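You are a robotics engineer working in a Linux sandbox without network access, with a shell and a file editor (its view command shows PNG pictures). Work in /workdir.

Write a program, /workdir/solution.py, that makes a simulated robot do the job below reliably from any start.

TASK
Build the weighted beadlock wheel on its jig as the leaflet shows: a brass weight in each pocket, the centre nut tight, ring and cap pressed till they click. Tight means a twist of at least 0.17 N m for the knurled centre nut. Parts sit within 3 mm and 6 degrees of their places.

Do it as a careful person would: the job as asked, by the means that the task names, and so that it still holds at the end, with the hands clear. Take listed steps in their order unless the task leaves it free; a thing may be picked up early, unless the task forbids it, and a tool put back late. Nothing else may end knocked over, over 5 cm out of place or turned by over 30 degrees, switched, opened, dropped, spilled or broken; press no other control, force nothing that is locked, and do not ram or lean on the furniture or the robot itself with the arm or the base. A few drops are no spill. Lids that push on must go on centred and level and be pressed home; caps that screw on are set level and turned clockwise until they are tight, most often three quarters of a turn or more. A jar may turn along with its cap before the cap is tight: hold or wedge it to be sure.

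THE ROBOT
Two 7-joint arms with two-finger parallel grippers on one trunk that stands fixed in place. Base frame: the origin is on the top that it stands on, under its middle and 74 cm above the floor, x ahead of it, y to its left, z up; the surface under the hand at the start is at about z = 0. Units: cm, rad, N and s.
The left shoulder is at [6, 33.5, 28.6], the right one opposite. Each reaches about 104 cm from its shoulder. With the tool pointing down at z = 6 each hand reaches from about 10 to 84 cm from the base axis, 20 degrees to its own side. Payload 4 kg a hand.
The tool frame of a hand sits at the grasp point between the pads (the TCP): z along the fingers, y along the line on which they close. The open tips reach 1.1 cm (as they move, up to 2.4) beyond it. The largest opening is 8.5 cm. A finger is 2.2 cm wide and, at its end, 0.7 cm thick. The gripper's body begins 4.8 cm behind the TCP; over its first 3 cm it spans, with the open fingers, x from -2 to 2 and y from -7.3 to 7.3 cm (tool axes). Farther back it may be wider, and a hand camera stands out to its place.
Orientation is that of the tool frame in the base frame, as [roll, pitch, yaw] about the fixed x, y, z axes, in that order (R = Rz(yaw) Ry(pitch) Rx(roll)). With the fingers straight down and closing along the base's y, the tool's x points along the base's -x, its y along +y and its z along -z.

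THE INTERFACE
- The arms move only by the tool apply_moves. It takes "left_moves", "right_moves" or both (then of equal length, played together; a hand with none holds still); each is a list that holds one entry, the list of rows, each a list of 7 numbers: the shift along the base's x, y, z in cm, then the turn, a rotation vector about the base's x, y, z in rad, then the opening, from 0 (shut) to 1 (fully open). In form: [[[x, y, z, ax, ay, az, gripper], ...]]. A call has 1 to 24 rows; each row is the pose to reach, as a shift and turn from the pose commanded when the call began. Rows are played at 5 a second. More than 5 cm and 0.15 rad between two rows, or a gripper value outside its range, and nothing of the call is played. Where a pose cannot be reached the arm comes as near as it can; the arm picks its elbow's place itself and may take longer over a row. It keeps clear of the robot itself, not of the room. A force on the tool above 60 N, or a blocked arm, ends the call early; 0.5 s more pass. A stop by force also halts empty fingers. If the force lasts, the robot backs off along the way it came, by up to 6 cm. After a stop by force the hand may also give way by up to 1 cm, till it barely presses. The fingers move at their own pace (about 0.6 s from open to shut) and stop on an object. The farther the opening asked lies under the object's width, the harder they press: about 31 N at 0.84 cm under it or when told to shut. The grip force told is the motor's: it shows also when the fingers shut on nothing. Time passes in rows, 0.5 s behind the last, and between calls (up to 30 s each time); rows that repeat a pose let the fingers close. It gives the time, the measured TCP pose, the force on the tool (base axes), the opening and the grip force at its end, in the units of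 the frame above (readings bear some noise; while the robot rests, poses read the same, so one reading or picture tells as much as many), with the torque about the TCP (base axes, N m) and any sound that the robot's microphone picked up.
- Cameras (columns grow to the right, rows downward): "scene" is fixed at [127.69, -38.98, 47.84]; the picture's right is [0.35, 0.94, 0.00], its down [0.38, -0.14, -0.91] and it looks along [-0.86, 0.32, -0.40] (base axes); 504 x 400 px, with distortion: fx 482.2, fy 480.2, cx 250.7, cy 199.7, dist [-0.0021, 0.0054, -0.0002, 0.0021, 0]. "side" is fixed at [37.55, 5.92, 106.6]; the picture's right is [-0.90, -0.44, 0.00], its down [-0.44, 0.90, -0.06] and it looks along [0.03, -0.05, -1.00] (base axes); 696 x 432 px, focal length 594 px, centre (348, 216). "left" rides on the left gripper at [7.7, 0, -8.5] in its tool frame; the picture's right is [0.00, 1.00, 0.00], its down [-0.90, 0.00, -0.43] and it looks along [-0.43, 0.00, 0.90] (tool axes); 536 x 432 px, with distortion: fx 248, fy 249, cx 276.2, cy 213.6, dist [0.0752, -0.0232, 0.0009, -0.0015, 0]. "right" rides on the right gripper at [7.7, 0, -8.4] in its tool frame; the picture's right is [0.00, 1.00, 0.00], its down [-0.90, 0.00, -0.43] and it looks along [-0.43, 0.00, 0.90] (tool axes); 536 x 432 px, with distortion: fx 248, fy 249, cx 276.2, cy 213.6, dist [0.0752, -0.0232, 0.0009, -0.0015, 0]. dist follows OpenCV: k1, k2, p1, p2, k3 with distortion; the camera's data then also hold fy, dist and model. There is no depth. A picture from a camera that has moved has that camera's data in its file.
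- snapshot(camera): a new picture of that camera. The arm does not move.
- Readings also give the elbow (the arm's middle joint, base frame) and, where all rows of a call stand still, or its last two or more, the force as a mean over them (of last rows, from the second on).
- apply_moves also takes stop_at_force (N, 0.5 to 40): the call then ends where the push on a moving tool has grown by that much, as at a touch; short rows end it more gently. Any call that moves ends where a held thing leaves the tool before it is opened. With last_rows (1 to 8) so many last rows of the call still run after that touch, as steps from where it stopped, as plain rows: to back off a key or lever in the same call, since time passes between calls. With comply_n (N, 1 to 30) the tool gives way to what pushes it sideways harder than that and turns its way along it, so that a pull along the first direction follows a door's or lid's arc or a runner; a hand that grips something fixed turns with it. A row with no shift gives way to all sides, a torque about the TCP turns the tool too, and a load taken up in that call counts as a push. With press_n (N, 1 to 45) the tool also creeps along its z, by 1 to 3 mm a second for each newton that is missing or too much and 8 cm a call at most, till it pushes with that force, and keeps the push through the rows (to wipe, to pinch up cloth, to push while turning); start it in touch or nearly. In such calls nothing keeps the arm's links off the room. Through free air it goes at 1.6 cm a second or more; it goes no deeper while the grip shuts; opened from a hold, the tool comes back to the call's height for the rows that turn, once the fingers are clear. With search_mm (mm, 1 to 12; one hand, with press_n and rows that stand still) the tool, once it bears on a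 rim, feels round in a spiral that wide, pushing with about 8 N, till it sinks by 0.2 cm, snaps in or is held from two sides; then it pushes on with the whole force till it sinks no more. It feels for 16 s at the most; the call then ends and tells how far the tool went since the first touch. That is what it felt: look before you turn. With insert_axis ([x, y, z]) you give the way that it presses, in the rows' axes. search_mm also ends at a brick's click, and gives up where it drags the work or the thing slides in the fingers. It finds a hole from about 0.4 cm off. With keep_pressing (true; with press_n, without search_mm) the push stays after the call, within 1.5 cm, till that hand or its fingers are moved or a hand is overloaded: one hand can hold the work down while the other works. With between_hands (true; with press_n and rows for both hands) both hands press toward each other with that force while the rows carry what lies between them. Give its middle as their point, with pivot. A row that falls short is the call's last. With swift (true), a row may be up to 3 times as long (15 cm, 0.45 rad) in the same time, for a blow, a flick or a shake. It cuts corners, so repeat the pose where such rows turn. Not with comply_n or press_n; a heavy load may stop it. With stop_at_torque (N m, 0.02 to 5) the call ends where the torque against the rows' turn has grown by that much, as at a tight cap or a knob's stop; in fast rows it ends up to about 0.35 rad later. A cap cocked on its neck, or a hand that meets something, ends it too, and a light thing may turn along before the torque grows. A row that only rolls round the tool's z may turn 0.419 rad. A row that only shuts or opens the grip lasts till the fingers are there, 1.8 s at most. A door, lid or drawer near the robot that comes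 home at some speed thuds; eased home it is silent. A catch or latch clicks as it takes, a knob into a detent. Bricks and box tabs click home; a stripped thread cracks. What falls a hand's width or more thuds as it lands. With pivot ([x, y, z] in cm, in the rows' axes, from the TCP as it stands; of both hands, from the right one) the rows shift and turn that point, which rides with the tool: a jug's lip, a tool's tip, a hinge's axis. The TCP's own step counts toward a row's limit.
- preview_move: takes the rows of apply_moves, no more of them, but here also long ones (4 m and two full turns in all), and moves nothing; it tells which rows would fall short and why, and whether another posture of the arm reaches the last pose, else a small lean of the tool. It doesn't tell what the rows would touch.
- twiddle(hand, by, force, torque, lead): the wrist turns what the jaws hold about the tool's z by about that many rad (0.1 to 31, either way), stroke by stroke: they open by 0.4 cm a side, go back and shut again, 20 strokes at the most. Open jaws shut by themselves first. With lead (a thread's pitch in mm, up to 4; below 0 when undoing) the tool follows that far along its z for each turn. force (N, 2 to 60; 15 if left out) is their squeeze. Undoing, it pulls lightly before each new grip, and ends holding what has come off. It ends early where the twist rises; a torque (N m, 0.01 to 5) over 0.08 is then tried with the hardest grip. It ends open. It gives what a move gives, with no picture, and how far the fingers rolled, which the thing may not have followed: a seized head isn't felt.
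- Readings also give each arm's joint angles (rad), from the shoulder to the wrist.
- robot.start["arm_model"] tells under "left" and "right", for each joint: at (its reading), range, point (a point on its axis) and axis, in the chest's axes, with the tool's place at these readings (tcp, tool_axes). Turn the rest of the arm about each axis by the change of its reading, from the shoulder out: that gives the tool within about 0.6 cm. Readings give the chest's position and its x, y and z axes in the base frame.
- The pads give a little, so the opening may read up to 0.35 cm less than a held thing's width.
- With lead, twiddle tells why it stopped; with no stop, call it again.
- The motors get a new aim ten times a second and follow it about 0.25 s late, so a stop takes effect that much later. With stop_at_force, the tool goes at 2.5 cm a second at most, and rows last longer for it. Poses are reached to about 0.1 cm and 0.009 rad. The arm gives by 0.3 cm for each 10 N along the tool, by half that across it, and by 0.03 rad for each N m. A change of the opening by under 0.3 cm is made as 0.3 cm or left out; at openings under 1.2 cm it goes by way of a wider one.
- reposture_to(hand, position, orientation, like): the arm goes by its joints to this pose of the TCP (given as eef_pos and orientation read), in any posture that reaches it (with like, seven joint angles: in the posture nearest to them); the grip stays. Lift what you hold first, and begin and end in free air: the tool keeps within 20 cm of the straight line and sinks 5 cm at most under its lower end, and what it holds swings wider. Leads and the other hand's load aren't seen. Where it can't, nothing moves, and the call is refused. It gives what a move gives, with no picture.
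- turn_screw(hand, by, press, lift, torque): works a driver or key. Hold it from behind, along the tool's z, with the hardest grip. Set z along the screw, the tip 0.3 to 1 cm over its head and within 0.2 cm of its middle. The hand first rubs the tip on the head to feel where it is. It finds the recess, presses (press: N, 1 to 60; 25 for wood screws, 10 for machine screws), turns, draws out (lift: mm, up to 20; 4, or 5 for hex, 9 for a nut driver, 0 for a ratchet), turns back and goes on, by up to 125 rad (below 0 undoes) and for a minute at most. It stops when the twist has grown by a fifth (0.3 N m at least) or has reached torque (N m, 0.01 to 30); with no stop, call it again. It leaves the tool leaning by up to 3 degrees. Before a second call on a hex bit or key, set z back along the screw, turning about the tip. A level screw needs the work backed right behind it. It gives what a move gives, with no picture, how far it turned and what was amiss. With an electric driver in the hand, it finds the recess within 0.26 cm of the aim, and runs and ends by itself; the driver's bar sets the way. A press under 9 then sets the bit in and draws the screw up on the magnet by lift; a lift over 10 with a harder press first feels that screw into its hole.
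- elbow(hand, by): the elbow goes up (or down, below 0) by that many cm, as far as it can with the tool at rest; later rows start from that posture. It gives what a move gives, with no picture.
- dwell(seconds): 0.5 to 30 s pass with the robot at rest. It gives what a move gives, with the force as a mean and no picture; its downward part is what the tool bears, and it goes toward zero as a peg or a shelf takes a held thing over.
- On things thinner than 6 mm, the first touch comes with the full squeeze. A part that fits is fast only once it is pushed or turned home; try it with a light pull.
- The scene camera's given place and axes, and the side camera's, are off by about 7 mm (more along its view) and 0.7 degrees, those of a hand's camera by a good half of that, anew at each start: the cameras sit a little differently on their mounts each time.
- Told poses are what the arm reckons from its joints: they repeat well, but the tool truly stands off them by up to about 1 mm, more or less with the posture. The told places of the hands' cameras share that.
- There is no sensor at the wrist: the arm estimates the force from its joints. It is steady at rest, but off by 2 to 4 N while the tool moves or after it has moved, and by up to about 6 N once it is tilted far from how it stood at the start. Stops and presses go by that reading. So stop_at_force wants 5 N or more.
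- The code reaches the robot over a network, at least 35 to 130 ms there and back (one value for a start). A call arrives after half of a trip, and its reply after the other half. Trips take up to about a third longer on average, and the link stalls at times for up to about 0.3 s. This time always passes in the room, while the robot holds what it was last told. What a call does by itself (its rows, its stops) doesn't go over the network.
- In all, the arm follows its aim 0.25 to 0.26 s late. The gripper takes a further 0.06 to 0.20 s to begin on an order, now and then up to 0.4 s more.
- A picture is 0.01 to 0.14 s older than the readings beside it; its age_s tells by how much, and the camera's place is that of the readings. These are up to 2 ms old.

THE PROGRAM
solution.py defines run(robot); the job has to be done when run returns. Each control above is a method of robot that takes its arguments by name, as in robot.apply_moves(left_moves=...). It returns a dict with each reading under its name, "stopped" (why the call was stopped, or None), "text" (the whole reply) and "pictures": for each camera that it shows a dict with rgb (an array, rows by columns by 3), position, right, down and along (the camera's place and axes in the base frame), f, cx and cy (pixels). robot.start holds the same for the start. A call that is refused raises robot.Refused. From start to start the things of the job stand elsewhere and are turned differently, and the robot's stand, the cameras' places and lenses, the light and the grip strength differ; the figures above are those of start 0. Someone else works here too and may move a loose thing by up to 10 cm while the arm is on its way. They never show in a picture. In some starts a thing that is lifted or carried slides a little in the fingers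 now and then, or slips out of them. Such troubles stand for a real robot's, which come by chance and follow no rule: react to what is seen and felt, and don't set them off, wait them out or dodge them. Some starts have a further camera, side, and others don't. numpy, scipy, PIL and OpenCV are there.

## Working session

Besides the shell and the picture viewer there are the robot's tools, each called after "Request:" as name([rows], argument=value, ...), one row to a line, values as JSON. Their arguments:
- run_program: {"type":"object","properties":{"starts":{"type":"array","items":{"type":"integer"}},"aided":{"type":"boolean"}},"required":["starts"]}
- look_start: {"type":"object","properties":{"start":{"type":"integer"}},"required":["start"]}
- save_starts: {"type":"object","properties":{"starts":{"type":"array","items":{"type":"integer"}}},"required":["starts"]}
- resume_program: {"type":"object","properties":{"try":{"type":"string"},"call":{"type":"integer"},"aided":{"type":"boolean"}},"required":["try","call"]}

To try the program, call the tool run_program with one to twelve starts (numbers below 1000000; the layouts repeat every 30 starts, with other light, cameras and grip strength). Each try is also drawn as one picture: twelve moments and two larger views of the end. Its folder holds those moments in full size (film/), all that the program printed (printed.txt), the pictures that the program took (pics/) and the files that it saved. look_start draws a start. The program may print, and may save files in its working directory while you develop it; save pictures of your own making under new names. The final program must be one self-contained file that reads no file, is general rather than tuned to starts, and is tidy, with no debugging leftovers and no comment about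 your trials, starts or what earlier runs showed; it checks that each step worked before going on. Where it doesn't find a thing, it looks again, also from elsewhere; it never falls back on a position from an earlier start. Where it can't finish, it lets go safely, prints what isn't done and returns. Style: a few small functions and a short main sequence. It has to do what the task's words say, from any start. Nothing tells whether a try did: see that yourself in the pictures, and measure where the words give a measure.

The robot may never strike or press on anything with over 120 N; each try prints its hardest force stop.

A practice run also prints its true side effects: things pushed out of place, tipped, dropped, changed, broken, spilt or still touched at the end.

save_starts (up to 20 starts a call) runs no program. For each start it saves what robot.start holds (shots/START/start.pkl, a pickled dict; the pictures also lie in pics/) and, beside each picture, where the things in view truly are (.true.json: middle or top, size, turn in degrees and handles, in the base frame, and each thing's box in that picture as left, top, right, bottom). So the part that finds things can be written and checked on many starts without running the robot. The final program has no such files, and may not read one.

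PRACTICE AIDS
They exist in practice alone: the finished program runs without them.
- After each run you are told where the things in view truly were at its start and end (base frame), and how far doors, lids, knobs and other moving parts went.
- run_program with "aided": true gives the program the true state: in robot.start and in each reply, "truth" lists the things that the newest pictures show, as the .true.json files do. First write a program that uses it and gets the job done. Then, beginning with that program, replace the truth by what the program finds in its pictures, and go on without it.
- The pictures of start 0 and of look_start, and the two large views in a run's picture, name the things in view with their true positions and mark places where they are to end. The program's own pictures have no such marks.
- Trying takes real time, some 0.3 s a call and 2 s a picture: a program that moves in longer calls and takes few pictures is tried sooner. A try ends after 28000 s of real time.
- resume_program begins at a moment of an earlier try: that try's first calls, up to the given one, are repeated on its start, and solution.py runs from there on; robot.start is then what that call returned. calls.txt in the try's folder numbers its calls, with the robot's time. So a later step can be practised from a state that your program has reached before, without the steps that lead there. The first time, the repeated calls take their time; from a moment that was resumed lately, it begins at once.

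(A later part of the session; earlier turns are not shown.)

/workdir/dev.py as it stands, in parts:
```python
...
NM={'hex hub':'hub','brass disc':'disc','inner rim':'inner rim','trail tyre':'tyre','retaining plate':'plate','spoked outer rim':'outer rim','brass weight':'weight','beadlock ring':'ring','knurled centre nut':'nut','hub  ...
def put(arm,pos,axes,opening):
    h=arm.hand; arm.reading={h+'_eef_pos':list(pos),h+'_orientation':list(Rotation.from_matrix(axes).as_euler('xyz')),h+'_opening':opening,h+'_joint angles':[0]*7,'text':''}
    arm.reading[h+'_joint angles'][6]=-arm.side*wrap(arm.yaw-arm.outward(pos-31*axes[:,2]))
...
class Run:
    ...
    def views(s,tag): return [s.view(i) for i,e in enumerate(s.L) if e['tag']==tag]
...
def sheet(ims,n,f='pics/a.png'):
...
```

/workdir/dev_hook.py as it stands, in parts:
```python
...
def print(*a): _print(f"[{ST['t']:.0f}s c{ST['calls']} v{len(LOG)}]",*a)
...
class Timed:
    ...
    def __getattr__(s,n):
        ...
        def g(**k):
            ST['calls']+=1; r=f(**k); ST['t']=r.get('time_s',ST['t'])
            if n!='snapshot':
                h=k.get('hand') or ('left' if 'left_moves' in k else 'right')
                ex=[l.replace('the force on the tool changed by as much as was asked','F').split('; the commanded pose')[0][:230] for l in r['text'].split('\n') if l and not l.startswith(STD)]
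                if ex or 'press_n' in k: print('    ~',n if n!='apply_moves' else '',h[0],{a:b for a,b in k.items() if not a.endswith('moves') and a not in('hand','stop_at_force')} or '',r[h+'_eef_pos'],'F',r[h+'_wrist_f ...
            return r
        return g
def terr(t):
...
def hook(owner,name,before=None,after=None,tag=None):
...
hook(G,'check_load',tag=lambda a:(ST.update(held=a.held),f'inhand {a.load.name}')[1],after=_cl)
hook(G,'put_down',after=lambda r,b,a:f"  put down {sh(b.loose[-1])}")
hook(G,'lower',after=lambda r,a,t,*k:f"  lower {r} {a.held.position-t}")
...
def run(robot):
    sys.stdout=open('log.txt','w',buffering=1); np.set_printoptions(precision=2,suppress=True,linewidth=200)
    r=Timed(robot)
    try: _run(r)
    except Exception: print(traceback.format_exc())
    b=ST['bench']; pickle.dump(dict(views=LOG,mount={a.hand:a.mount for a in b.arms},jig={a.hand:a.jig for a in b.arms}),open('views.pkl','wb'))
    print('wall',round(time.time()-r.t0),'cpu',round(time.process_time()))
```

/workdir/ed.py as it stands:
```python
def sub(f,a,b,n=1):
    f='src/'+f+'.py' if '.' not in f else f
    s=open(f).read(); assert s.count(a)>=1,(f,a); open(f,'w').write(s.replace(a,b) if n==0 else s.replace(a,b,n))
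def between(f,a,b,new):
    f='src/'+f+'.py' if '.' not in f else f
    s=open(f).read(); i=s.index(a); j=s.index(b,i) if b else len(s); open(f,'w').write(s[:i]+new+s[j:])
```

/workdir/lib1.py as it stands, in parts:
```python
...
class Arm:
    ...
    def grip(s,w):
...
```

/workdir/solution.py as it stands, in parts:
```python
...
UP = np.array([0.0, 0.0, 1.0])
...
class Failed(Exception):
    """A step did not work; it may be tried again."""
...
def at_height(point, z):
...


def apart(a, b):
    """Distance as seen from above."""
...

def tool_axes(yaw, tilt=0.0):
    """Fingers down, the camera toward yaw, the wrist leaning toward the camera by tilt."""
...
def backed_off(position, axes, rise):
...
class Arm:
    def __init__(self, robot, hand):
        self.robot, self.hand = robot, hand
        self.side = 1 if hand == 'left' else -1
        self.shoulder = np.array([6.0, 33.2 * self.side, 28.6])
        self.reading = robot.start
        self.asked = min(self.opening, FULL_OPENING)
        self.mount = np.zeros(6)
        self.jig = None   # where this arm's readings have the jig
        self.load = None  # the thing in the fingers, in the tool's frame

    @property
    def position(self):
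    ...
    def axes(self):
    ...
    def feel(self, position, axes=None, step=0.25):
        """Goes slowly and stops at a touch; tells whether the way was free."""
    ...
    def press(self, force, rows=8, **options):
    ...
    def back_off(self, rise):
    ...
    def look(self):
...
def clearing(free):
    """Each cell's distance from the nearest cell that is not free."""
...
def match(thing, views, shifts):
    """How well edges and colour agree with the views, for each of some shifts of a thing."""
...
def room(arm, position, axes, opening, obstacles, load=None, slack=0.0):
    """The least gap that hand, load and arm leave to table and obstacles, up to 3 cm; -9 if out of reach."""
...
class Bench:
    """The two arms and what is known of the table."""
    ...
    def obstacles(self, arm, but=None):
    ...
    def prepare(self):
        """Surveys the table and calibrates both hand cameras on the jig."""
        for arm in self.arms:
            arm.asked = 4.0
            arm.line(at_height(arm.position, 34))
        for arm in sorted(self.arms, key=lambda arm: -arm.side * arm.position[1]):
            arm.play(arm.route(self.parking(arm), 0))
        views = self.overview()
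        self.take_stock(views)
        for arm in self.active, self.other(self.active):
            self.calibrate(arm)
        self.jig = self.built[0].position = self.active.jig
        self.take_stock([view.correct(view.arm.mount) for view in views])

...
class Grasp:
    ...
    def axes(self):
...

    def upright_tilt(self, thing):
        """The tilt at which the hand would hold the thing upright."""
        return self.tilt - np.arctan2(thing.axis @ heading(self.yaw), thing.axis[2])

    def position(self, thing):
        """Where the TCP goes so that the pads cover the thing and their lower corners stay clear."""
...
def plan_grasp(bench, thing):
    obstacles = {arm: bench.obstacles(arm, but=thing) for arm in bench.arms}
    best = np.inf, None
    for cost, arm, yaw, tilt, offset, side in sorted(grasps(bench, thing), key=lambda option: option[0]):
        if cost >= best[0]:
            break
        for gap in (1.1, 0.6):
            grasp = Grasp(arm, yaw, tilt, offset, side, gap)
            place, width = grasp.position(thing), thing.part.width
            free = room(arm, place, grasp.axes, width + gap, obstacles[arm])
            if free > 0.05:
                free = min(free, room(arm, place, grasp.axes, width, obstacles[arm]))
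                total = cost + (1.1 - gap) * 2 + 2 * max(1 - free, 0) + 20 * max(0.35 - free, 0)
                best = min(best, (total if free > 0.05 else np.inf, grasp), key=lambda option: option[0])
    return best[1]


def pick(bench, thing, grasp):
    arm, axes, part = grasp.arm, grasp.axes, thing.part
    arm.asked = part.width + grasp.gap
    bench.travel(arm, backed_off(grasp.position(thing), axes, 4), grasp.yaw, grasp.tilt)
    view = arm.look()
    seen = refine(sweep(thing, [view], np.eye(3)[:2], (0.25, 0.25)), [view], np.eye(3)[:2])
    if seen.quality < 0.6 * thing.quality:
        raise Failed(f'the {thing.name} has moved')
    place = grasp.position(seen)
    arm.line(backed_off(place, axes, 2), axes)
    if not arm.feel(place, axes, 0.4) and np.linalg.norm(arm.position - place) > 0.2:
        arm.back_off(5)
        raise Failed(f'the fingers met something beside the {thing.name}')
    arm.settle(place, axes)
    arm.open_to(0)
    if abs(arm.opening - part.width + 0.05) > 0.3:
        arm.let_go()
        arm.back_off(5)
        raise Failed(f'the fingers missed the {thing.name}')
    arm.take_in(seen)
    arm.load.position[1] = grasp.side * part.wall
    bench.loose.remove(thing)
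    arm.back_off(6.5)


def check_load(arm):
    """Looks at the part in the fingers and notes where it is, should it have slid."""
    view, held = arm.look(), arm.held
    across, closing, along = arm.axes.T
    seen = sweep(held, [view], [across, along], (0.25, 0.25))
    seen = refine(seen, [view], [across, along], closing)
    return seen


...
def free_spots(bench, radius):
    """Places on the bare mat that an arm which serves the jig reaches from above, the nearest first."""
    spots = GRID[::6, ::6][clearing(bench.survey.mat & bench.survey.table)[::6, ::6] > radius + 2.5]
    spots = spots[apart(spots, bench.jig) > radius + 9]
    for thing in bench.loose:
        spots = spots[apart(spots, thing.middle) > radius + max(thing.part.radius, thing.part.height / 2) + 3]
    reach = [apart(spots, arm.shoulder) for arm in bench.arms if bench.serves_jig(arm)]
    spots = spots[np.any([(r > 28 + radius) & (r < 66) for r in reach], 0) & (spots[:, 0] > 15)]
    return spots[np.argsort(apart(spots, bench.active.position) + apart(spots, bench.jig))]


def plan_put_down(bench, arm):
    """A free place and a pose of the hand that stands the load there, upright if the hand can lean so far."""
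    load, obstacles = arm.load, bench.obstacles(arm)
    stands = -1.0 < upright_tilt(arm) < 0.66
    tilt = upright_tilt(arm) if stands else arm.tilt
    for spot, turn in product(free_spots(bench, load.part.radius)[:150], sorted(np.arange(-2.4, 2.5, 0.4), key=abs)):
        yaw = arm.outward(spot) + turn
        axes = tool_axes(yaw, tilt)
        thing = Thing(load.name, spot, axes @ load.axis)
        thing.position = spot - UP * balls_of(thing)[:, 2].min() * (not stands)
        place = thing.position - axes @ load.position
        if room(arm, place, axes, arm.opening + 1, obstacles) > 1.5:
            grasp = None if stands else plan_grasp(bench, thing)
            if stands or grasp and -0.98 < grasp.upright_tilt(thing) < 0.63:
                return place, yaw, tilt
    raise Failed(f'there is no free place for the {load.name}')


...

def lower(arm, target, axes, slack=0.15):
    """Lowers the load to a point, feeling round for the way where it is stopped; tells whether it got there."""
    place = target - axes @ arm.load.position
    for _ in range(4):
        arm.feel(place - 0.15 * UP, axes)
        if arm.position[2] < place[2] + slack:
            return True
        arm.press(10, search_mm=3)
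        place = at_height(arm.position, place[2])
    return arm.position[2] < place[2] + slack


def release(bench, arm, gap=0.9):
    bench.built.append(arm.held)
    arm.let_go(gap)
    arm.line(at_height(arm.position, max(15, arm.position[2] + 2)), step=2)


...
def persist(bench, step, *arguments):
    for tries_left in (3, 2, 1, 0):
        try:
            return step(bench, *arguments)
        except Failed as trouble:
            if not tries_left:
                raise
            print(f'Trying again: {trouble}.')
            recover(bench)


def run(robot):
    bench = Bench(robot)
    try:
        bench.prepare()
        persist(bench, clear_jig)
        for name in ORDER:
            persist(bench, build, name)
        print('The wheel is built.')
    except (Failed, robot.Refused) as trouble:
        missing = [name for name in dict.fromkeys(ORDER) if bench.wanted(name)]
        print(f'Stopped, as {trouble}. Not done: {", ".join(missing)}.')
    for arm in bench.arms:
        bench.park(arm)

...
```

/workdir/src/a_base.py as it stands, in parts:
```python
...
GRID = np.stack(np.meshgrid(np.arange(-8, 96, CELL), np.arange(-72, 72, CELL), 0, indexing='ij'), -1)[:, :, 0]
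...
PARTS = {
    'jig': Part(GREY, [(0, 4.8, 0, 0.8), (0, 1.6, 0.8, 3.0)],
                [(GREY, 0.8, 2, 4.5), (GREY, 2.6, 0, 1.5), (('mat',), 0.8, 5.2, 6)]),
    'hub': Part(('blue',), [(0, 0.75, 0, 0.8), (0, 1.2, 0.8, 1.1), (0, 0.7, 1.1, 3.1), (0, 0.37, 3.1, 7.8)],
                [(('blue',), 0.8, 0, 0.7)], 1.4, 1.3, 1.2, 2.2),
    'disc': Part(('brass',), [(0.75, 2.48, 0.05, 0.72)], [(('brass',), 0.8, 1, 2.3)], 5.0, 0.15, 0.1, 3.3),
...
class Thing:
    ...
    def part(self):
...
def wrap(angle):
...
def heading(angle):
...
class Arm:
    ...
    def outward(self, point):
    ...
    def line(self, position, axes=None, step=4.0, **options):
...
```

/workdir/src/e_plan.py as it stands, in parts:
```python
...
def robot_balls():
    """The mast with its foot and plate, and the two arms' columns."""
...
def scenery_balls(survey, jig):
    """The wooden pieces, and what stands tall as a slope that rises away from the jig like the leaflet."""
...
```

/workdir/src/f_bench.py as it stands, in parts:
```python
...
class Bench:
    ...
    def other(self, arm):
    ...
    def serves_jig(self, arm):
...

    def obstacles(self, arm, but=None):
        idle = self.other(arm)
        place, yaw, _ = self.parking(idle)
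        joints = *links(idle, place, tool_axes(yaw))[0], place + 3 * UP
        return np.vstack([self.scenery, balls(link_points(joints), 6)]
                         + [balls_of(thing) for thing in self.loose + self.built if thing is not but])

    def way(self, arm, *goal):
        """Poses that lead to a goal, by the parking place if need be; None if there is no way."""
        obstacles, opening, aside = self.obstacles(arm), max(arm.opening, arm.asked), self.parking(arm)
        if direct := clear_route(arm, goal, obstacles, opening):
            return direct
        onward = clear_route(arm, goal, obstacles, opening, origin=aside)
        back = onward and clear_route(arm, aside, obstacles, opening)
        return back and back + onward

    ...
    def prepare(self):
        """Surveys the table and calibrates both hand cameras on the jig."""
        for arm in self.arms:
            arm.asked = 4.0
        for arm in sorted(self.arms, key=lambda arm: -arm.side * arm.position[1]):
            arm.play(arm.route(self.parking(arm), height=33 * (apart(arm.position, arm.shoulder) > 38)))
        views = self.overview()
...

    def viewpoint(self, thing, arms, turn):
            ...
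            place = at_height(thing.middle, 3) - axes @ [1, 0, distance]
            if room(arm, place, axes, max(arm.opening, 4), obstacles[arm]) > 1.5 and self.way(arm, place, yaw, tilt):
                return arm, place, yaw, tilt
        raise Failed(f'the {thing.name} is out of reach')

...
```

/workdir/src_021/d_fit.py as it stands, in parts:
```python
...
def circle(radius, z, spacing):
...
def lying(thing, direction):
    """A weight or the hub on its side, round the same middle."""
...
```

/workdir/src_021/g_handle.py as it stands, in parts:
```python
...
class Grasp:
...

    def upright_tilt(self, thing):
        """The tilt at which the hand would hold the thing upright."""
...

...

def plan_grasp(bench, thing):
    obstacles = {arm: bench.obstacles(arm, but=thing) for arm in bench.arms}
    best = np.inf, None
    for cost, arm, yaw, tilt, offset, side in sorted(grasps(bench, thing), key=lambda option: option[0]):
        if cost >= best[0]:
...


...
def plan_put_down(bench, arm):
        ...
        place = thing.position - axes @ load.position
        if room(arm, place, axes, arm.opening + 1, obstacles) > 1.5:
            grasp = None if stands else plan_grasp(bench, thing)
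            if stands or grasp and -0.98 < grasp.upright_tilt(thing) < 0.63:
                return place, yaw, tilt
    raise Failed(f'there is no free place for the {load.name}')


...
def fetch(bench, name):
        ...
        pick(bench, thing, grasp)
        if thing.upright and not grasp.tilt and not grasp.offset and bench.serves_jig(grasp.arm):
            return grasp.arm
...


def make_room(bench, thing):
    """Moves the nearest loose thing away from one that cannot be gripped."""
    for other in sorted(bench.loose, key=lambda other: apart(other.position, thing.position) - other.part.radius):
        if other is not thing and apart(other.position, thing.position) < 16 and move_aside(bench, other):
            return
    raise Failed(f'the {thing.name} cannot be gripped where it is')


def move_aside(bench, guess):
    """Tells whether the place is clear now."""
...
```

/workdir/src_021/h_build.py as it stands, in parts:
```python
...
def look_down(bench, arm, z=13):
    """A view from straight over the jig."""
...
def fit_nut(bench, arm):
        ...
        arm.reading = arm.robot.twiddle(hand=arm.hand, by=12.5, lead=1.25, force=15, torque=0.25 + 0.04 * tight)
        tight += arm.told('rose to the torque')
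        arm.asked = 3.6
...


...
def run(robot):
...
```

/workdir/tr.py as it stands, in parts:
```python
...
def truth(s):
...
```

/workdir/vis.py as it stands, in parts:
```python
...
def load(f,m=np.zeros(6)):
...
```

```bash
cd /workdir && python3 - <<'E'
from ed import *
sub('f_bench',"height=33 * (apart(arm.position, arm.shoulder) > 38)","height=33")
sub('f_bench','''        for arm in self.arms:
            arm.asked = 4.0
        for arm in sorted(self.arms, key=lambda arm: -arm.side * arm.position[1]):
''','''        for arm in sorted(self.arms, key=lambda arm: -arm.side * arm.position[1]):
            arm.asked = 4.0
''')
sub('f_bench','''            if room(arm, place, axes, max(arm.opening, 4), obstacles[arm]) > 1.5 and self.way(arm, place, yaw, tilt):
''','''            if room(arm, place, axes, 4, obstacles[arm]) > 1.5 and self.way(arm, place, yaw, tilt):
''')
sub('g_handle','''                best = min(best, (total if free > 0.05 else np.inf, grasp), key=lambda option: option[0])
''','''                if free > 0.05 and total < best[0] and bench.way(arm, backed_off(place, grasp.axes, 4), yaw, tilt):
                    best = total, grasp
''')
sub('g_handle','''    bench.loose.remove(thing)
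    arm.back_off(6.5)
''','''    arm.sighted = sighting(arm)
    bench.loose.remove(thing)
    arm.back_off(6.5)
''')
between('g_handle','def check_load','def upright_tilt','''def sighting(arm):
    """How far across the fingers the load seems to be from its place, and how well it fits there."""
    shifts = np.arange(-30, 31) * 0.03
    scores = ndimage.gaussian_filter1d(match(arm.held, [arm.look()], shifts[:, None] * arm.axes[:, 0]), 1)
    return shifts[scores.argmax()], scores.max()


def check_load(arm):
    """Makes sure that the load still sits in the fingers as it did when they took it."""
    (shift, quality), (first_shift, first_quality) = sighting(arm), arm.sighted
    if abs(shift - first_shift) > 0.25 or quality < 0.5 * first_quality:
        raise Failed(f'the {arm.load.name} has slid in the fingers')


''')
sub('a_base','''        self.load = None  # the thing in the fingers, in the tool's frame
''','''        self.load = None  # the thing in the fingers, in the tool's frame
        self.sighted = None  # how it showed when it was taken
''')
between('h_build','def lower','def release','''def lower(arm, target, axes, slack=0.15):
    """Lowers the load to a point, feeling round for the way where it is held up; tells whether it got there."""
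    place, searches = target - axes @ arm.load.position, 0
    while searches < 3:
        before = arm.position[2]
        arm.feel(place - 0.1 * UP, axes)
        if arm.position[2] < place[2] + slack:
            return True
        if arm.position[2] > before - 0.15:
            arm.press(10, search_mm=3)
            place, searches = at_height(arm.position, place[2]), searches + 1
    return arm.position[2] < place[2] + slack


''')
sub('h_build','for tries_left in (3, 2, 1, 0):','for tries_left in range(5, -1, -1):')
sub('h_build','''        bench.prepare()
''','''        persist(bench, Bench.prepare)
''')
between('dev_hook.py','def _cl','hook(G,\'put_down\'','''hook(G,'sighting',tag=lambda a:f'inhand {a.load.name}',after=lambda r,a:f"  sight {r[0]:.2f} q{r[1]:.2f} {terr(a.held)} o{a.opening}")
''')
sub('dev_hook.py',"            return r\n        return g","""                q=r[h+'_joint angles']
                if q[1]<0.05 or abs(q[2])>1.3: print('    ~ POSTURE',h,q,r[h+'_eef_pos'])
            return r
        return g""")
sub('dev_hook.py',"    print('wall'","""    if b.survey: S=b.survey; np.savez_compressed('map.npz',mat=S.mat,tall=S.tall,table=S.table,wood=S.wood)
    print('wall'""")
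E
cat src/*.py dev_hook.py > solution.py; python3 -c "import ast;ast.parse(open('solution.py').read())"; python3 - <<'E'
import pickle
d=pickle.load(open('/workdir/runs/018_start0/survey.pkl','rb')); print(type(d), d.keys() if isinstance(d,dict) else len(d))
E
head -30 t_det.py
```

```text
<class 'dict'> dict_keys(['views', 'truth'])
from dev import *
for d in sys.argv[1:]:
    R=Run(d); V=R.views('survey'); B=R.B; B.take_stock(V); print(d,B.jig)
    o=[]
    for c in B.loose:
        e,m=min(((apart(c.position,p),m) for m,p,_ in R.T if m!='leaflet'))
        o.append(f"{c.name} {c.quality:.2f} "+(f"{e:.1f}" if m==c.name and e<2 else f"!{m}" if e<3 else f"!{c.position[:2].round()}"))
    print(' | '.join(o))
    B.loose=[Thing(n,c-UP*min(c[2],PARTS[n].height/2)) if c[2]!=.5 else lying(Thing(n,c),np.radians(t['yaw'])) for n,c,t in R.T if n in PARTS]
    for t in B.loose:
        t0=time.time(); g=plan_grasp(B,t)
        if not g or g.tilt or g.offset or time.time()-t0>3: print('   ',t.name,t.position,g and (g.arm.hand,round(wrap(g.yaw-g.arm.outward(t.position)),2),g.tilt,g.offset,g.gap),f'{time.time()-t0:.1f}s')
```

```bash
cd /workdir && mkdir -p maps && cat > mk_maps.py <<'E'
from dev import *
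import os,shutil
for d in sorted(glob.glob('runs/0*_start*')):
    L=int(d.split('start')[-1])%30
    if os.path.exists(d+'/map.npz'): shutil.copy(d+'/map.npz',f'maps/{L}.npz')
    elif os.path.exists(d+'/views.pkl') and not os.path.exists(f'maps/{L}.npz'):
        R=Run(d); S=Survey(R.views('survey')); np.savez_compressed(f'maps/{L}.npz',mat=S.mat,tall=S.tall,table=S.table,wood=S.wood)
print(sorted(int(f[5:-4]) for f in glob.glob('maps/*.npz')))
E
python3 mk_maps.py
cat > sim.py <<'E'
"""kinematic dry run of the planning on saved maps + true layouts"""
from dev import *
import json,os,traceback
G=globals()
class Refused(Exception): pass
class Fake:
    Refused=Refused
    def __init__(s,L):
        d=pickle.load(open(f'shots/{L}/start.pkl','rb')); s.start={k:v for k,v in d.items() if k.startswith(('left_','right_'))}; s.start.update(text='',stopped=None); s.r=dict(s.start); s.t=0; s.width=0; s.worst=0
    def apply_moves(s,**k):
        h='left' if 'left_moves' in k else 'right'; rows=np.array(k[h+'_moves'][0]); r=s.r=dict(s.r); a=[x for x in B.arms if x.hand==h][0]
        d=np.diff(np.vstack([np.zeros(7),rows]),axis=0); Rs=Rotation.from_rotvec(np.vstack([np.zeros(3),rows[:,3:6]]))
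        assert np.linalg.norm(d[:,:3],axis=1).max()<5 and (Rs[1:]*Rs[:-1].inv()).magnitude().max()<0.15,'row too long'
        p=np.array(r[h+'_eef_pos'])+rows[-1,:3]; Rr=Rs[-1]*Rotation.from_euler('xyz',r[h+'_orientation']); ax=Rr.as_matrix()
        r[h+'_eef_pos']=list(p); r[h+'_orientation']=list(Rr.as_euler('xyz')); r[h+'_opening']=rows[-1,6]*8.5 if rows[-1,6] else s.width
        q=list(r[h+'_joint angles']); q[6]=-a.side*wrap(np.arctan2(ax[0,1],-ax[1,1])-a.outward(p-31*ax[:,2])); r[h+'_joint angles']=q
        r['text']='snap' if 'press_n' in k else ''; s.t+=len(rows)*.2+.6
        return r
    def twiddle(s,**k): s.r=dict(s.r,text='rose to the torque'); return s.r
class FS:
    def __init__(s,views=None,heights=None): s.__dict__.update(MAP)
    shows_mat=Survey.shows_mat
Survey=FS
Arm.look=lambda s:types.SimpleNamespace(correct=lambda m:None,arm=s)
def stock(b,views):
    b.survey=FS()
    if b.jig is None: b.jig=JIG; b.built=[Thing('jig',JIG)]
    b.scenery=np.vstack([robot_balls(),scenery_balls(b.survey,b.jig)])
    if not b.loose and len(b.built)==1: b.loose=[Thing(n,c-UP*min(c[2],PARTS[n].height/2),quality=.5) if c[2]!=.5 else lying(Thing(n,c-1.1*UP),np.radians(t['yaw'])) for n,c,t in T if n in PARTS]
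Bench.take_stock=stock
calibrate=lambda arm,views,jig:(np.zeros(6),JIG,0.1 if len(views)>=6 else print('few cal views',len(views)) or 0.1)
def recognise(g,v): return Thing(g.name,g.position,g.axis,.5)
def sweep(t,*a): return Thing(t.name,t.position,t.axis,t.quality)
def refine(t,*a): return t
def sighting(a): return 0,1
def read_pockets(b,a):
    look_down(b,a); n=sum(t.name=='weight' for t in b.built); b.empty=PH+np.arange(n,6)*np.pi/3
_pick=pick
def pick(b,t,g):
    R.width=t.part.width; 
    if g.tilt or g.offset or g.gap<1 or not t.upright or not b.serves_jig(g.arm): NOTE.append(f"{t.name}{t.position[:2].round()}{g.arm.hand[0]} t{g.tilt} o{g.offset} g{g.gap}"+' lying'*(not t.upright))
    _pick(b,t,g)
_put=put_down
def put_down(b,a): _put(b,a); NOTE.append(f'put {b.loose[-1].name}{b.loose[-1].position[:2].round()}')
_lower=lower
def lower(arm,target,axes,*a):
    g=room(arm,target-axes@arm.load.position,axes,arm.opening+1,np.vstack([B.scenery,B.obstacles(arm)[len(B.scenery):len(B.scenery)+24]]))
    if g<1: NOTE.append(f'!tight {arm.load.name} {g:.1f}')
    return _lower(arm,target,axes,*a)
_init=Bench.__init__
def _i(s,r): _init(s,r); G['B']=s
Bench.__init__=_i
import json
def jig_of(L):
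    f=f'maps/{L}.jig'
    return np.array(json.load(open(f)))
for L in map(int,sys.argv[1:]) if sys.argv[1:] else sorted(int(f[5:-4]) for f in glob.glob('maps/*.npz')):
    MAP=dict(np.load(f'maps/{L}.npz')); T=[(NM[t['name']],np.array(t['centre']),t) for t in truth(L)]; JIG=jig_of(L); R=Fake(L); NOTE=[]; PH=np.random.rand(); t0=time.time()
    print('==',L,JIG[:2],end=' ')
    try: run(R)
    except Exception: print(traceback.format_exc()[-900:])
    print('  ',' | '.join(NOTE),f'| {R.t:.0f}s cpu {time.time()-t0:.0f}')
E
cat >> mk_maps.py <<'E'
import json
for d in sorted(glob.glob('runs/0*_start*/views.pkl')):
    L=int(d.split('start')[-1].split('/')[0])%30
    if not os.path.exists(f'maps/{L}.jig'):
        j=[x for x in pickle.load(open(d,'rb'))['jig'].values() if x is not None]
        if j: json.dump(list(j[0]),open(f'maps/{L}.jig','w'))
E
python3 mk_maps.py; timeout 550 python3 sim.py
```

```text
[0, 1, 5, 7, 8, 24, 25]
[0, 1, 5, 7, 8, 24, 25]
== 0 [45.03 -4.49] Traceback (most recent call last):
  File "/workdir/sim.py", line 60, in <module>
    try: run(R)
         ~~~^^^
  File "src/h_build.py", line 206, in run
    persist(bench, Bench.prepare)
    ~~~~~~~^^^^^^^^^^^^^^^^^^^^^^
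  File "src/h_build.py", line 195, in persist
    return step(bench, *arguments)
  File "src/f_bench.py", line 100, in prepare
    views = self.overview()
  File "src/f_bench.py", line 65, in overview
    if len(turns) == 3 or Survey(views, heights=[0]).shows_mat(place):
                          ~~~~~~^^^^^^^^^^^^^^^^^^^^
  File "src/c_survey.py", line 25, in __init__
    self.layers = {z: overlay(views, GRID, z) for z in heights}
                      ~~~~~~~^^^^^^^^^^^^^^^^
  File "src/b_view.py", line 66, in overlay
    pixels = view.project(points)
             ^^^^^^^^^^^^
AttributeError: 'types.SimpleNamespace' object has no attribute 'project'

    | 37s cpu 0
== 1 [ 30.53 -15.02] Traceback (most recent call last):
  File "/workdir/sim.py", line 60, in <module>
    try: run(R)
         ~~~^^^
  File "src/h_build.py", line 206, in run
    persist(bench, Bench.prepare)
    ~~~~~~~^^^^^^^^^^^^^^^^^^^^^^
  File "src/h_build.py", line 195, in persist
    return step(bench, *arguments)
  File "src/f_bench.py", line 100, in prepare
    views = self.overview()
  File "src/f_bench.py", line 65, in overview
    if len(turns) == 3 or Survey(views, heights=[0]).shows_mat(place):
                          ~~~~~~^^^^^^^^^^^^^^^^^^^^
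  File "src/c_survey.py", line 25, in __init__
    self.layers = {z: overlay(views, GRID, z) for z in heights}
                      ~~~~~~~^^^^^^^^^^^^^^^^
  File "src/b_view.py", line 66, in overlay
    pixels = view.project(points)
             ^^^^^^^^^^^^
AttributeError: 'types.SimpleNamespace' object has no attribute 'project'

    | 37s cpu 0
== 5 [30.46 -4.99] Traceback (most recent call last):
  File "/workdir/sim.py", line 60, in <module>
    try: run(R)
         ~~~^^^
  File "src/h_build.py", line 206, in run
    persist(bench, Bench.prepare)
    ~~~~~~~^^^^^^^^^^^^^^^^^^^^^^
  File "src/h_build.py", line 195, in persist
    return step(bench, *arguments)
  File "src/f_bench.py", line 100, in prepare
    views = self.overview()
  File "src/f_bench.py", line 65, in overview
    if len(turns) == 3 or Survey(views, heights=[0]).shows_mat(place):
                          ~~~~~~^^^^^^^^^^^^^^^^^^^^
  File "src/c_survey.py", line 25, in __init__
    self.layers = {z: overlay(views, GRID, z) for z in heights}
                      ~~~~~~~^^^^^^^^^^^^^^^^
  File "src/b_view.py", line 66, in overlay
    pixels = view.project(points)
             ^^^^^^^^^^^^
AttributeError: 'types.SimpleNamespace' object has no attribute 'project'

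    | 37s cpu 0
== 7 [20.42 -4.99] Traceback (most recent call last):
  File "/workdir/sim.py", line 60, in <module>
    try: run(R)
         ~~~^^^
  File "src/h_build.py", line 206, in run
    persist(bench, Bench.prepare)
    ~~~~~~~^^^^^^^^^^^^^^^^^^^^^^
  File "src/h_build.py", line 195, in persist
    return step(bench, *arguments)
  File "src/f_bench.py", line 100, in prepare
    views = self.overview()
  File "src/f_bench.py", line 65, in overview
    if len(turns) == 3 or Survey(views, heights=[0]).shows_mat(place):
                          ~~~~~~^^^^^^^^^^^^^^^^^^^^
  File "src/c_survey.py", line 25, in __init__
    self.layers = {z: overlay(views, GRID, z) for z in heights}
                      ~~~~~~~^^^^^^^^^^^^^^^^
  File "src/b_view.py", line 66, in overlay
    pixels = view.project(points)
             ^^^^^^^^^^^^
AttributeError: 'types.SimpleNamespace' object has no attribute 'project'

    | 37s cpu 0
== 8 [30.39 10.03] Traceback (most recent call last):
  File "/workdir/sim.py", line 60, in <module>
    try: run(R)
         ~~~^^^
  File "src/h_build.py", line 206, in run
    persist(bench, Bench.prepare)
    ~~~~~~~^^^^^^^^^^^^^^^^^^^^^^
  File "src/h_build.py", line 195, in persist
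    return step(bench, *arguments)
  File "src/f_bench.py", line 100, in prepare
    views = self.overview()
  File "src/f_bench.py", line 65, in overview
    if len(turns) == 3 or Survey(views, heights=[0]).shows_mat(place):
                          ~~~~~~^^^^^^^^^^^^^^^^^^^^
  File "src/c_survey.py", line 25, in __init__
    self.layers = {z: overlay(views, GRID, z) for z in heights}
                      ~~~~~~~^^^^^^^^^^^^^^^^
  File "src/b_view.py", line 66, in overlay
    pixels = view.project(points)
             ^^^^^^^^^^^^
AttributeError: 'types.SimpleNamespace' object has no attribute 'project'

    | 37s cpu 0
== 24 [ 20.43 -15.04] Traceback (most recent call last):
  File "/workdir/sim.py", line 60, in <module>
    try: run(R)
         ~~~^^^
  File "src/h_build.py", line 206, in run
    persist(bench, Bench.prepare)
    ~~~~~~~^^^^^^^^^^^^^^^^^^^^^^
  File "src/h_build.py", line 195, in persist
    return step(bench, *arguments)
  File "src/f_bench.py", line 100, in prepare
    views = self.overview()
  File "src/f_bench.py", line 65, in overview
    if len(turns) == 3 or Survey(views, heights=[0]).shows_mat(place):
                          ~~~~~~^^^^^^^^^^^^^^^^^^^^
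  File "src/c_survey.py", line 25, in __init__
    self.layers = {z: overlay(views, GRID, z) for z in heights}
                      ~~~~~~~^^^^^^^^^^^^^^^^
  File "src/b_view.py", line 66, in overlay
    pixels = view.project(points)
             ^^^^^^^^^^^^
AttributeError: 'types.SimpleNamespace' object has no attribute 'project'

    | 37s cpu 0
== 25 [25.62 -5.05] Traceback (most recent call last):
  File "/workdir/sim.py", line 60, in <module>
    try: run(R)
         ~~~^^^
  File "src/h_build.py", line 206, in run
    persist(bench, Bench.prepare)
    ~~~~~~~^^^^^^^^^^^^^^^^^^^^^^
  File "src/h_build.py", line 195, in persist
    return step(bench, *arguments)
  File "src/f_bench.py", line 100, in prepare
    views = self.overview()
  File "src/f_bench.py", line 65, in overview
    if len(turns) == 3 or Survey(views, heights=[0]).shows_mat(place):
                          ~~~~~~^^^^^^^^^^^^^^^^^^^^
  File "src/c_survey.py", line 25, in __init__
    self.layers = {z: overlay(views, GRID, z) for z in heights}
                      ~~~~~~~^^^^^^^^^^^^^^^^
  File "src/b_view.py", line 66, in overlay
    pixels = view.project(points)
             ^^^^^^^^^^^^
AttributeError: 'types.SimpleNamespace' object has no attribute 'project'

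    | 36s cpu 0
```

```bash
cd /workdir && sed -i 's/^from dev import \*/exec(open("dev.py").read())/; s/format_exc()\[-900:\])/format_exc()[-400:]); break/' sim.py && timeout 570 python3 sim.py
```

```text
== 0 [45.03 -4.49] The wheel is built.
   put weight[ 54. -10.] | weight[ 9. -0.]r t0.2 o0 g1.1 | put weight[19. -1.] | cap[85.  6.]l t-0.5 o0 g1.1 | put cap[62.  1.] | 631s cpu 16
== 1 [ 30.53 -15.02] The wheel is built.
   cap[ 19. -42.]r t0.35 o0 g1.1 | put cap[ 26. -28.] | 636s cpu 14
== 5 [30.46 -4.99] The wheel is built.
   weight[30. -7.]r t0 o0.55 g1.1 | put weight[ 23. -12.] | 626s cpu 15
== 7 [20.42 -4.99] The wheel is built.
   disc[ 21. -42.]r t0.35 o0 g1.1 | put disc[ 22. -18.] | weight[21. 35.]l t0.35 o0 g1.1 | put weight[22. 26.] | weight[24. 32.]l t0.35 o0 g1.1 | put weight[26. 14.] | weight[7. 2.]l t0.5 o0 g1.1 | put weight[26.  3.] | nut[ 18. -31.]r t0.5 o0 g1.1 | put nut[ 22. -28.] | nut[ 22. -28.]r t0.35 o0 g1.1 | put nut[ 22. -20.] | 846s cpu 61
== 8 [30.39 10.03] The wheel is built.
   weight[25. 44.]l t0.2 o0 g1.1 | put weight[28. 28.] | plate[18. 41.]l t0.5 o0 g1.1 | put plate[19. 14.] | 701s cpu 14
== 24 [ 20.43 -15.04] Trying again: the weight could not be brought into a good grip.
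Trying again: the weight could not be brought into a good grip.
Trying again: the weight could not be brought into a good grip.
Trying again: the weight could not be brought into a good grip.
Trying again: the weight could not be brought into a good grip.
Stopped, as the weight could not be brought into a good grip. Not done: weight, plate, tyre, outer rim, ring, nut, cap.
   hub[ 34. -45.]r t0 o0 g1.1 | put hub[ 38. -24.] | disc[ 15. -23.]l t-0.2 o0 g1.1 | put disc[ 32. -12.] | weight[ 7. 18.]r t0 o0 g1.1 | put weight[26.  3.] | weight[17. 16.]r t0 o0 g1.1 | put weight[ 30. -10.] | weight[ 6. -4.]l t0.35 o0 g1.1 | put weight[ 29. -12.] | put plate[ 32. -14.] | put plate[ 32. -14.] | put plate[ 32. -14.] | put plate[ 32. -14.] | put plate[ 32. -14.] | put plate[ 32. -14.] | put plate[ 32. -14.] | put plate[ 32. -14.] | put plate[ 32. -14.] | put plate[ 32. -14.] | put plate[ 32. -14.] | put plate[ 32. -14.] | put plate[ 32. -14.] | put plate[ 32. -14.] | put plate[ 32. -14.] | put plate[ 32. -14.] | put plate[ 32. -14.] | put plate[ 32. -14.] | put plate[ 32. -14.] | put plate[ 32. -14.] | put plate[ 32. -14.] | put plate[ 32. -14.] | put plate[ 32. -14.] | put plate[ 32. -14.] | put plate[ 32. -14.] | put plate[ 32. -14.] | put plate[ 32. -14.] | put plate[ 32. -14.] | put plate[ 32. -14.] | put plate[ 32. -14.] | put plate[ 32. -14.] | put plate[ 32. -14.] | put plate[ 32. -14.] | put plate[ 32. -14.] | put plate[ 32. -14.] | put plate[ 32. -14.] | 1624s cpu 49
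== 25 [25.62 -5.05] The wheel is built.
   hub[ 24. -31.]r t0.35 o0 g1.1 | put hub[ 26. -24.] | put weight[ 30. -15.] | weight[23. 32.]l t0.35 o0 g1.1 | put weight[25. 21.] | plate[16. 29.]l t0.5 o0 g1.1 | put plate[20. 22.] | outer rim[  8. -44.]r t0.5 o0 g1.1 | put outer rim[ 16. -30.] | outer rim[ 16. -30.]r t0.5 o0 g1.1 | put outer rim[ 20. -26.] | nut[31. -9.]r t0.35 o0 g1.1 | put nut[36. -9.] | cap[28.  1.]l t-0.35 o0 g1.1 | put cap[36. -2.] | 887s cpu 27
```

```bash
cd /workdir && cat > t_map.py <<'E'
exec(open('dev.py').read())
import json
ims=[]
for L in map(int,sys.argv[1:]):
    M=np.load(f'maps/{L}.npz'); im=np.zeros(GRID.shape,np.uint8); im[M['mat']]=(160,110,60); im[M['tall']]=(0,0,120); im[M['wood']]=(0,200,200)
    im=cv2.resize(im[::-1,::-1],None,fx=2,fy=2,interpolation=0); P=lambda p:(int((72-p[1])*8),int((96-p[0])*8))
    j=json.load(open(f'maps/{L}.jig')); cv2.circle(im,P(j),38,(0,255,0),1)
    for t in truth(L):
        n=NM[t['name']]
        if n in PARTS:
            c=np.array(t['centre']); cv2.circle(im,P(c),int(PARTS[n].radius*8),(255,255,255),1); cv2.putText(im,n[:3],P(c+[1,-1,0]),0,.4,(255,255,255))
            if t['tilt']: h=heading(np.radians(t['yaw'])); cv2.line(im,P(c-1.1*h),P(c+1.1*h),(255,0,255),3); print(t)
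    for y in(33.2,-33.2): cv2.circle(im,P([6,y]),int(25.6*8),(0,255,255),1)
    ims.append(im[130:,60:-60])
sheet(ims,1)
E
python3 t_map.py 24
```

```text
{'name': 'brass weight', 'centre': [21.4, -8.3, 0.5], 'size': [1.1, 1.1, 2.2], 'yaw': 169.0, 'tilt': 90, 'foot_top_z': [-0.1, 1.2]}
```

View /workdir/pics/a.png

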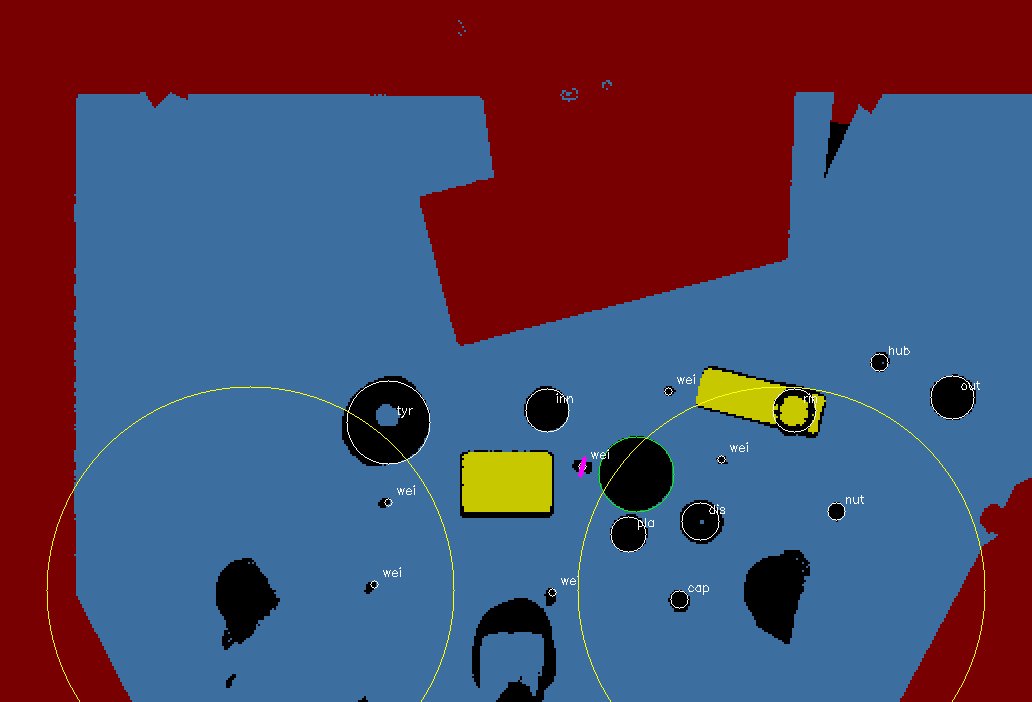

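```bash
cd /workdir && sed -i "s/np.radians(t\['yaw'\])) for n,c,t in T/np.radians(t['yaw']+90)) for n,c,t in T/" sim.py && python3 - <<'E'
from ed import *
sub('g_handle','''    def upright_tilt(self, thing):''','''    def is_plain(self, bench, thing):
        """Whether the thing can go to the jig in this grip."""
        return thing.upright and not self.tilt and not self.offset and bench.serves_jig(self.arm)

    def upright_tilt(self, thing):''')
sub('g_handle','''def plan_grasp(bench, thing):
    obstacles = {arm: bench.obstacles(arm, but=thing) for arm in bench.arms}
    best = np.inf, None
''','''def plan_grasp(bench, thing, dearest=np.inf, without=()):
    obstacles = {arm: bench.obstacles(arm, but=[thing, *without]) for arm in bench.arms}
    best = dearest, None
''')
sub('g_handle','''                if free > 0.05 and total < best[0] and bench.way(arm, backed_off(place, grasp.axes, 4), yaw, tilt):
                    best = total, grasp
''','''                if free > 0.05 and total < best[0]:
                    best = total, grasp
''')
sub('f_bench','def obstacles(self, arm, but=None):','def obstacles(self, arm, but=()):')
sub('f_bench','if thing is not but])','if thing not in but])')
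sub('g_handle','''        if room(arm, place, axes, arm.opening + 1, obstacles) > 1.5:
            grasp = None if stands else plan_grasp(bench, thing)
            if stands or grasp and -0.98 < grasp.upright_tilt(thing) < 0.63:
                return place, yaw, tilt
''','''        if room(arm, place, axes, arm.opening + 1, obstacles) > 1.5:
            grasp = plan_grasp(bench, thing, dearest=3.5 if stands else 9)
            if grasp and bench.way(arm, place + 5 * UP, yaw, tilt):
                return place, yaw, tilt
''')
sub('g_handle','if thing.upright and not grasp.tilt and not grasp.offset and bench.serves_jig(grasp.arm):','if grasp.is_plain(bench, thing):')
between('g_handle','def make_room','def move_aside','''def make_room(bench, thing):
    """Moves a loose thing away that keeps the fingers from another."""
    near = [other for other in bench.loose if other is not thing and apart(other.position, thing.position) < 16]
    near.sort(key=lambda other: apart(other.position, thing.position) - other.part.radius)
    if not (plan_grasp(bench, thing, without=near) and any(move_aside(bench, other) for other in near)):
        raise Failed(f'the {thing.name} cannot be gripped where it is')


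''')
E
timeout 570 python3 sim.py 7 24 25
```

```text
== 7 [20.42 -4.99] Trying again: the left arm found no way to [ 19. -31.   7.].
Trying again: the left arm found no way to [ 19. -31.   7.].
Trying again: the left arm found no way to [ 19. -31.   7.].
Trying again: the left arm found no way to [ 19. -31.   7.].
Trying again: the left arm found no way to [ 19. -31.   7.].
Stopped, as the left arm found no way to [ 19. -31.   7.]. Not done: nut, cap.
   disc[ 21. -42.]r t0.35 o0 g1.1 | put disc[ 22. -18.] | weight[21. 35.]l t0.35 o0 g1.1 | put weight[22. 26.] | weight[24. 32.]l t0.35 o0 g1.1 | put weight[26. 14.] | weight[7. 2.]l t0.5 o0 g1.1 | put weight[26.  3.] | nut[ 18. -31.]l t0.2 o0 g1.1 | nut[ 18. -31.]l t0.2 o0 g1.1 | nut[ 18. -31.]l t0.2 o0 g1.1 | nut[ 18. -31.]l t0.2 o0 g1.1 | nut[ 18. -31.]l t0.2 o0 g1.1 | nut[ 18. -31.]l t0.2 o0 g1.1 | 815s cpu 27
== 24 [ 20.43 -15.04] Trying again: the left arm found no way to [ 34. -15.   7.].
Trying again: the left arm found no way to [ 34. -15.   7.].
Trying again: the left arm found no way to [ 34. -15.   7.].
Trying again: the left arm found no way to [ 34. -15.   7.].
Trying again: the left arm found no way to [ 34. -15.   7.].
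Stopped, as the left arm found no way to [ 34. -15.   7.]. Not done: weight, plate, tyre, outer rim, ring, nut, cap.
   hub[ 34. -45.]r t0 o0 g1.1 | put hub[ 38. -24.] | disc[ 15. -23.]l t-0.2 o0 g1.1 | put disc[ 32. -12.] | weight[ 7. 18.]r t0 o0 g1.1 | put weight[26.  3.] | weight[17. 16.]r t0 o0 g1.1 | put weight[ 30. -10.] | weight[ 6. -4.]l t0.35 o0 g1.1 | put weight[ 30. -12.] | weight[22. -7.]l t-0.25 o0 g1.1 lying | put weight[ 31. -10.] | weight[ 31. -10.]l t0.6 o0 g1.1 lying | weight[ 31. -10.]l t0.6 o0 g1.1 lying | weight[ 31. -10.]l t0.6 o0 g1.1 lying | weight[ 31. -10.]l t0.6 o0 g1.1 lying | weight[ 31. -10.]l t0.6 o0 g1.1 lying | weight[ 31. -10.]l t0.6 o0 g1.1 lying | 650s cpu 20
== 25 [25.62 -5.05] The wheel is built.
   hub[ 24. -31.]r t0.35 o0 g1.1 | put hub[ 26. -24.] | put weight[ 30. -15.] | weight[23. 32.]l t0.35 o0 g1.1 | put weight[25. 21.] | plate[16. 29.]l t0.5 o0 g1.1 | put plate[20. 22.] | outer rim[  8. -44.]r t0.5 o0 g1.1 | put outer rim[ 19. -22.] | nut[31. -9.]r t0.35 o0 g1.1 | put nut[36. -9.] | cap[28.  1.]l t-0.35 o0 g1.1 | put cap[36. -2.] | 902s cpu 22
```

```bash
cd /workdir && python3 - <<'E'
from ed import *
sub('g_handle','''                if free > 0.05 and total < best[0]:
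''','''                if free > 0.05 and total < best[0] and bench.way(arm, backed_off(place, grasp.axes, 4), yaw, tilt):
''')
sub('f_bench','''        if direct := clear_route''','''        if room(arm, goal[0], tool_axes(*goal[1:]), opening, obstacles, arm.load, slack=1) < 0:
            return None
        if direct := clear_route''')
E
timeout 570 python3 sim.py 7 24; cat src/*.py dev_hook.py > solution.py
```

```text
== 7 [20.42 -4.99] The wheel is built.
   disc[ 21. -42.]r t0.35 o0 g1.1 | put disc[ 22. -18.] | weight[21. 35.]l t0.35 o0 g1.1 | put weight[22. 26.] | weight[24. 32.]l t0.35 o0 g1.1 | put weight[26. 14.] | weight[7. 2.]l t0.5 o0 g1.1 | put weight[26.  3.] | nut[ 18. -31.]r t0.5 o0 g1.1 | put nut[ 22. -27.] | 822s cpu 60
== 24 [ 20.43 -15.04] Trying again: there is no free place for the weight.
Stopped, as there is no free place for the weight. Not done: weight, plate, tyre, outer rim, ring, nut, cap.
   hub[ 34. -45.]r t0 o0 g1.1 | put hub[ 38. -24.] | disc[ 15. -23.]l t-0.2 o0 g1.1 | put disc[ 32. -12.] | weight[ 7. 18.]r t0 o0 g1.1 | put weight[26.  3.] | weight[17. 16.]r t0 o0 g1.1 | put weight[ 30. -10.] | weight[ 6. -4.]l t0.35 o0 g1.1 | put weight[ 29. -12.] | weight[22. -7.]l t-0.25 o0 g1.1 lying | put weight[ 31. -10.] | weight[ 31. -10.]r t0.6 o0 g1.1 lying | 644s cpu 22
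```

```bash
cd /workdir && python3 - <<'E'
from ed import *
sub('g_handle','free_spots(bench, load.part.radius)[:150]','free_spots(bench, load.part.radius)')
sub('g_handle','GRID[::6, ::6][clearing(bench.survey.mat & bench.survey.table)[::6, ::6]','GRID[::8, ::8][clearing(bench.survey.mat & bench.survey.table)[::8, ::8]')
E
timeout 570 python3 sim.py 24; cat src/*.py dev_hook.py > solution.py
```

```text
== 24 [ 20.43 -15.04] Trying again: there is no free place for the weight.
Stopped, as there is no free place for the weight. Not done: weight, plate, tyre, outer rim, ring, nut, cap.
ry: run(R)
         ~~~^^^
  File "src/h_build.py", line 215, in run
    bench.park(arm)
    ~~~~~~~~~~^^^^^
  File "src/f_bench.py", line 54, in park
    self.swing(arm, *self.parking(arm))
    ~~~~~~~~~~^^^^^^^^^^^^^^^^^^^^^^^^^
  File "src/f_bench.py", line 49, in swing
    raise Failed(f'the {arm.hand} arm found no way to {position.round()}')
Failed: the left arm found no way to [45. 33. 35.]
```

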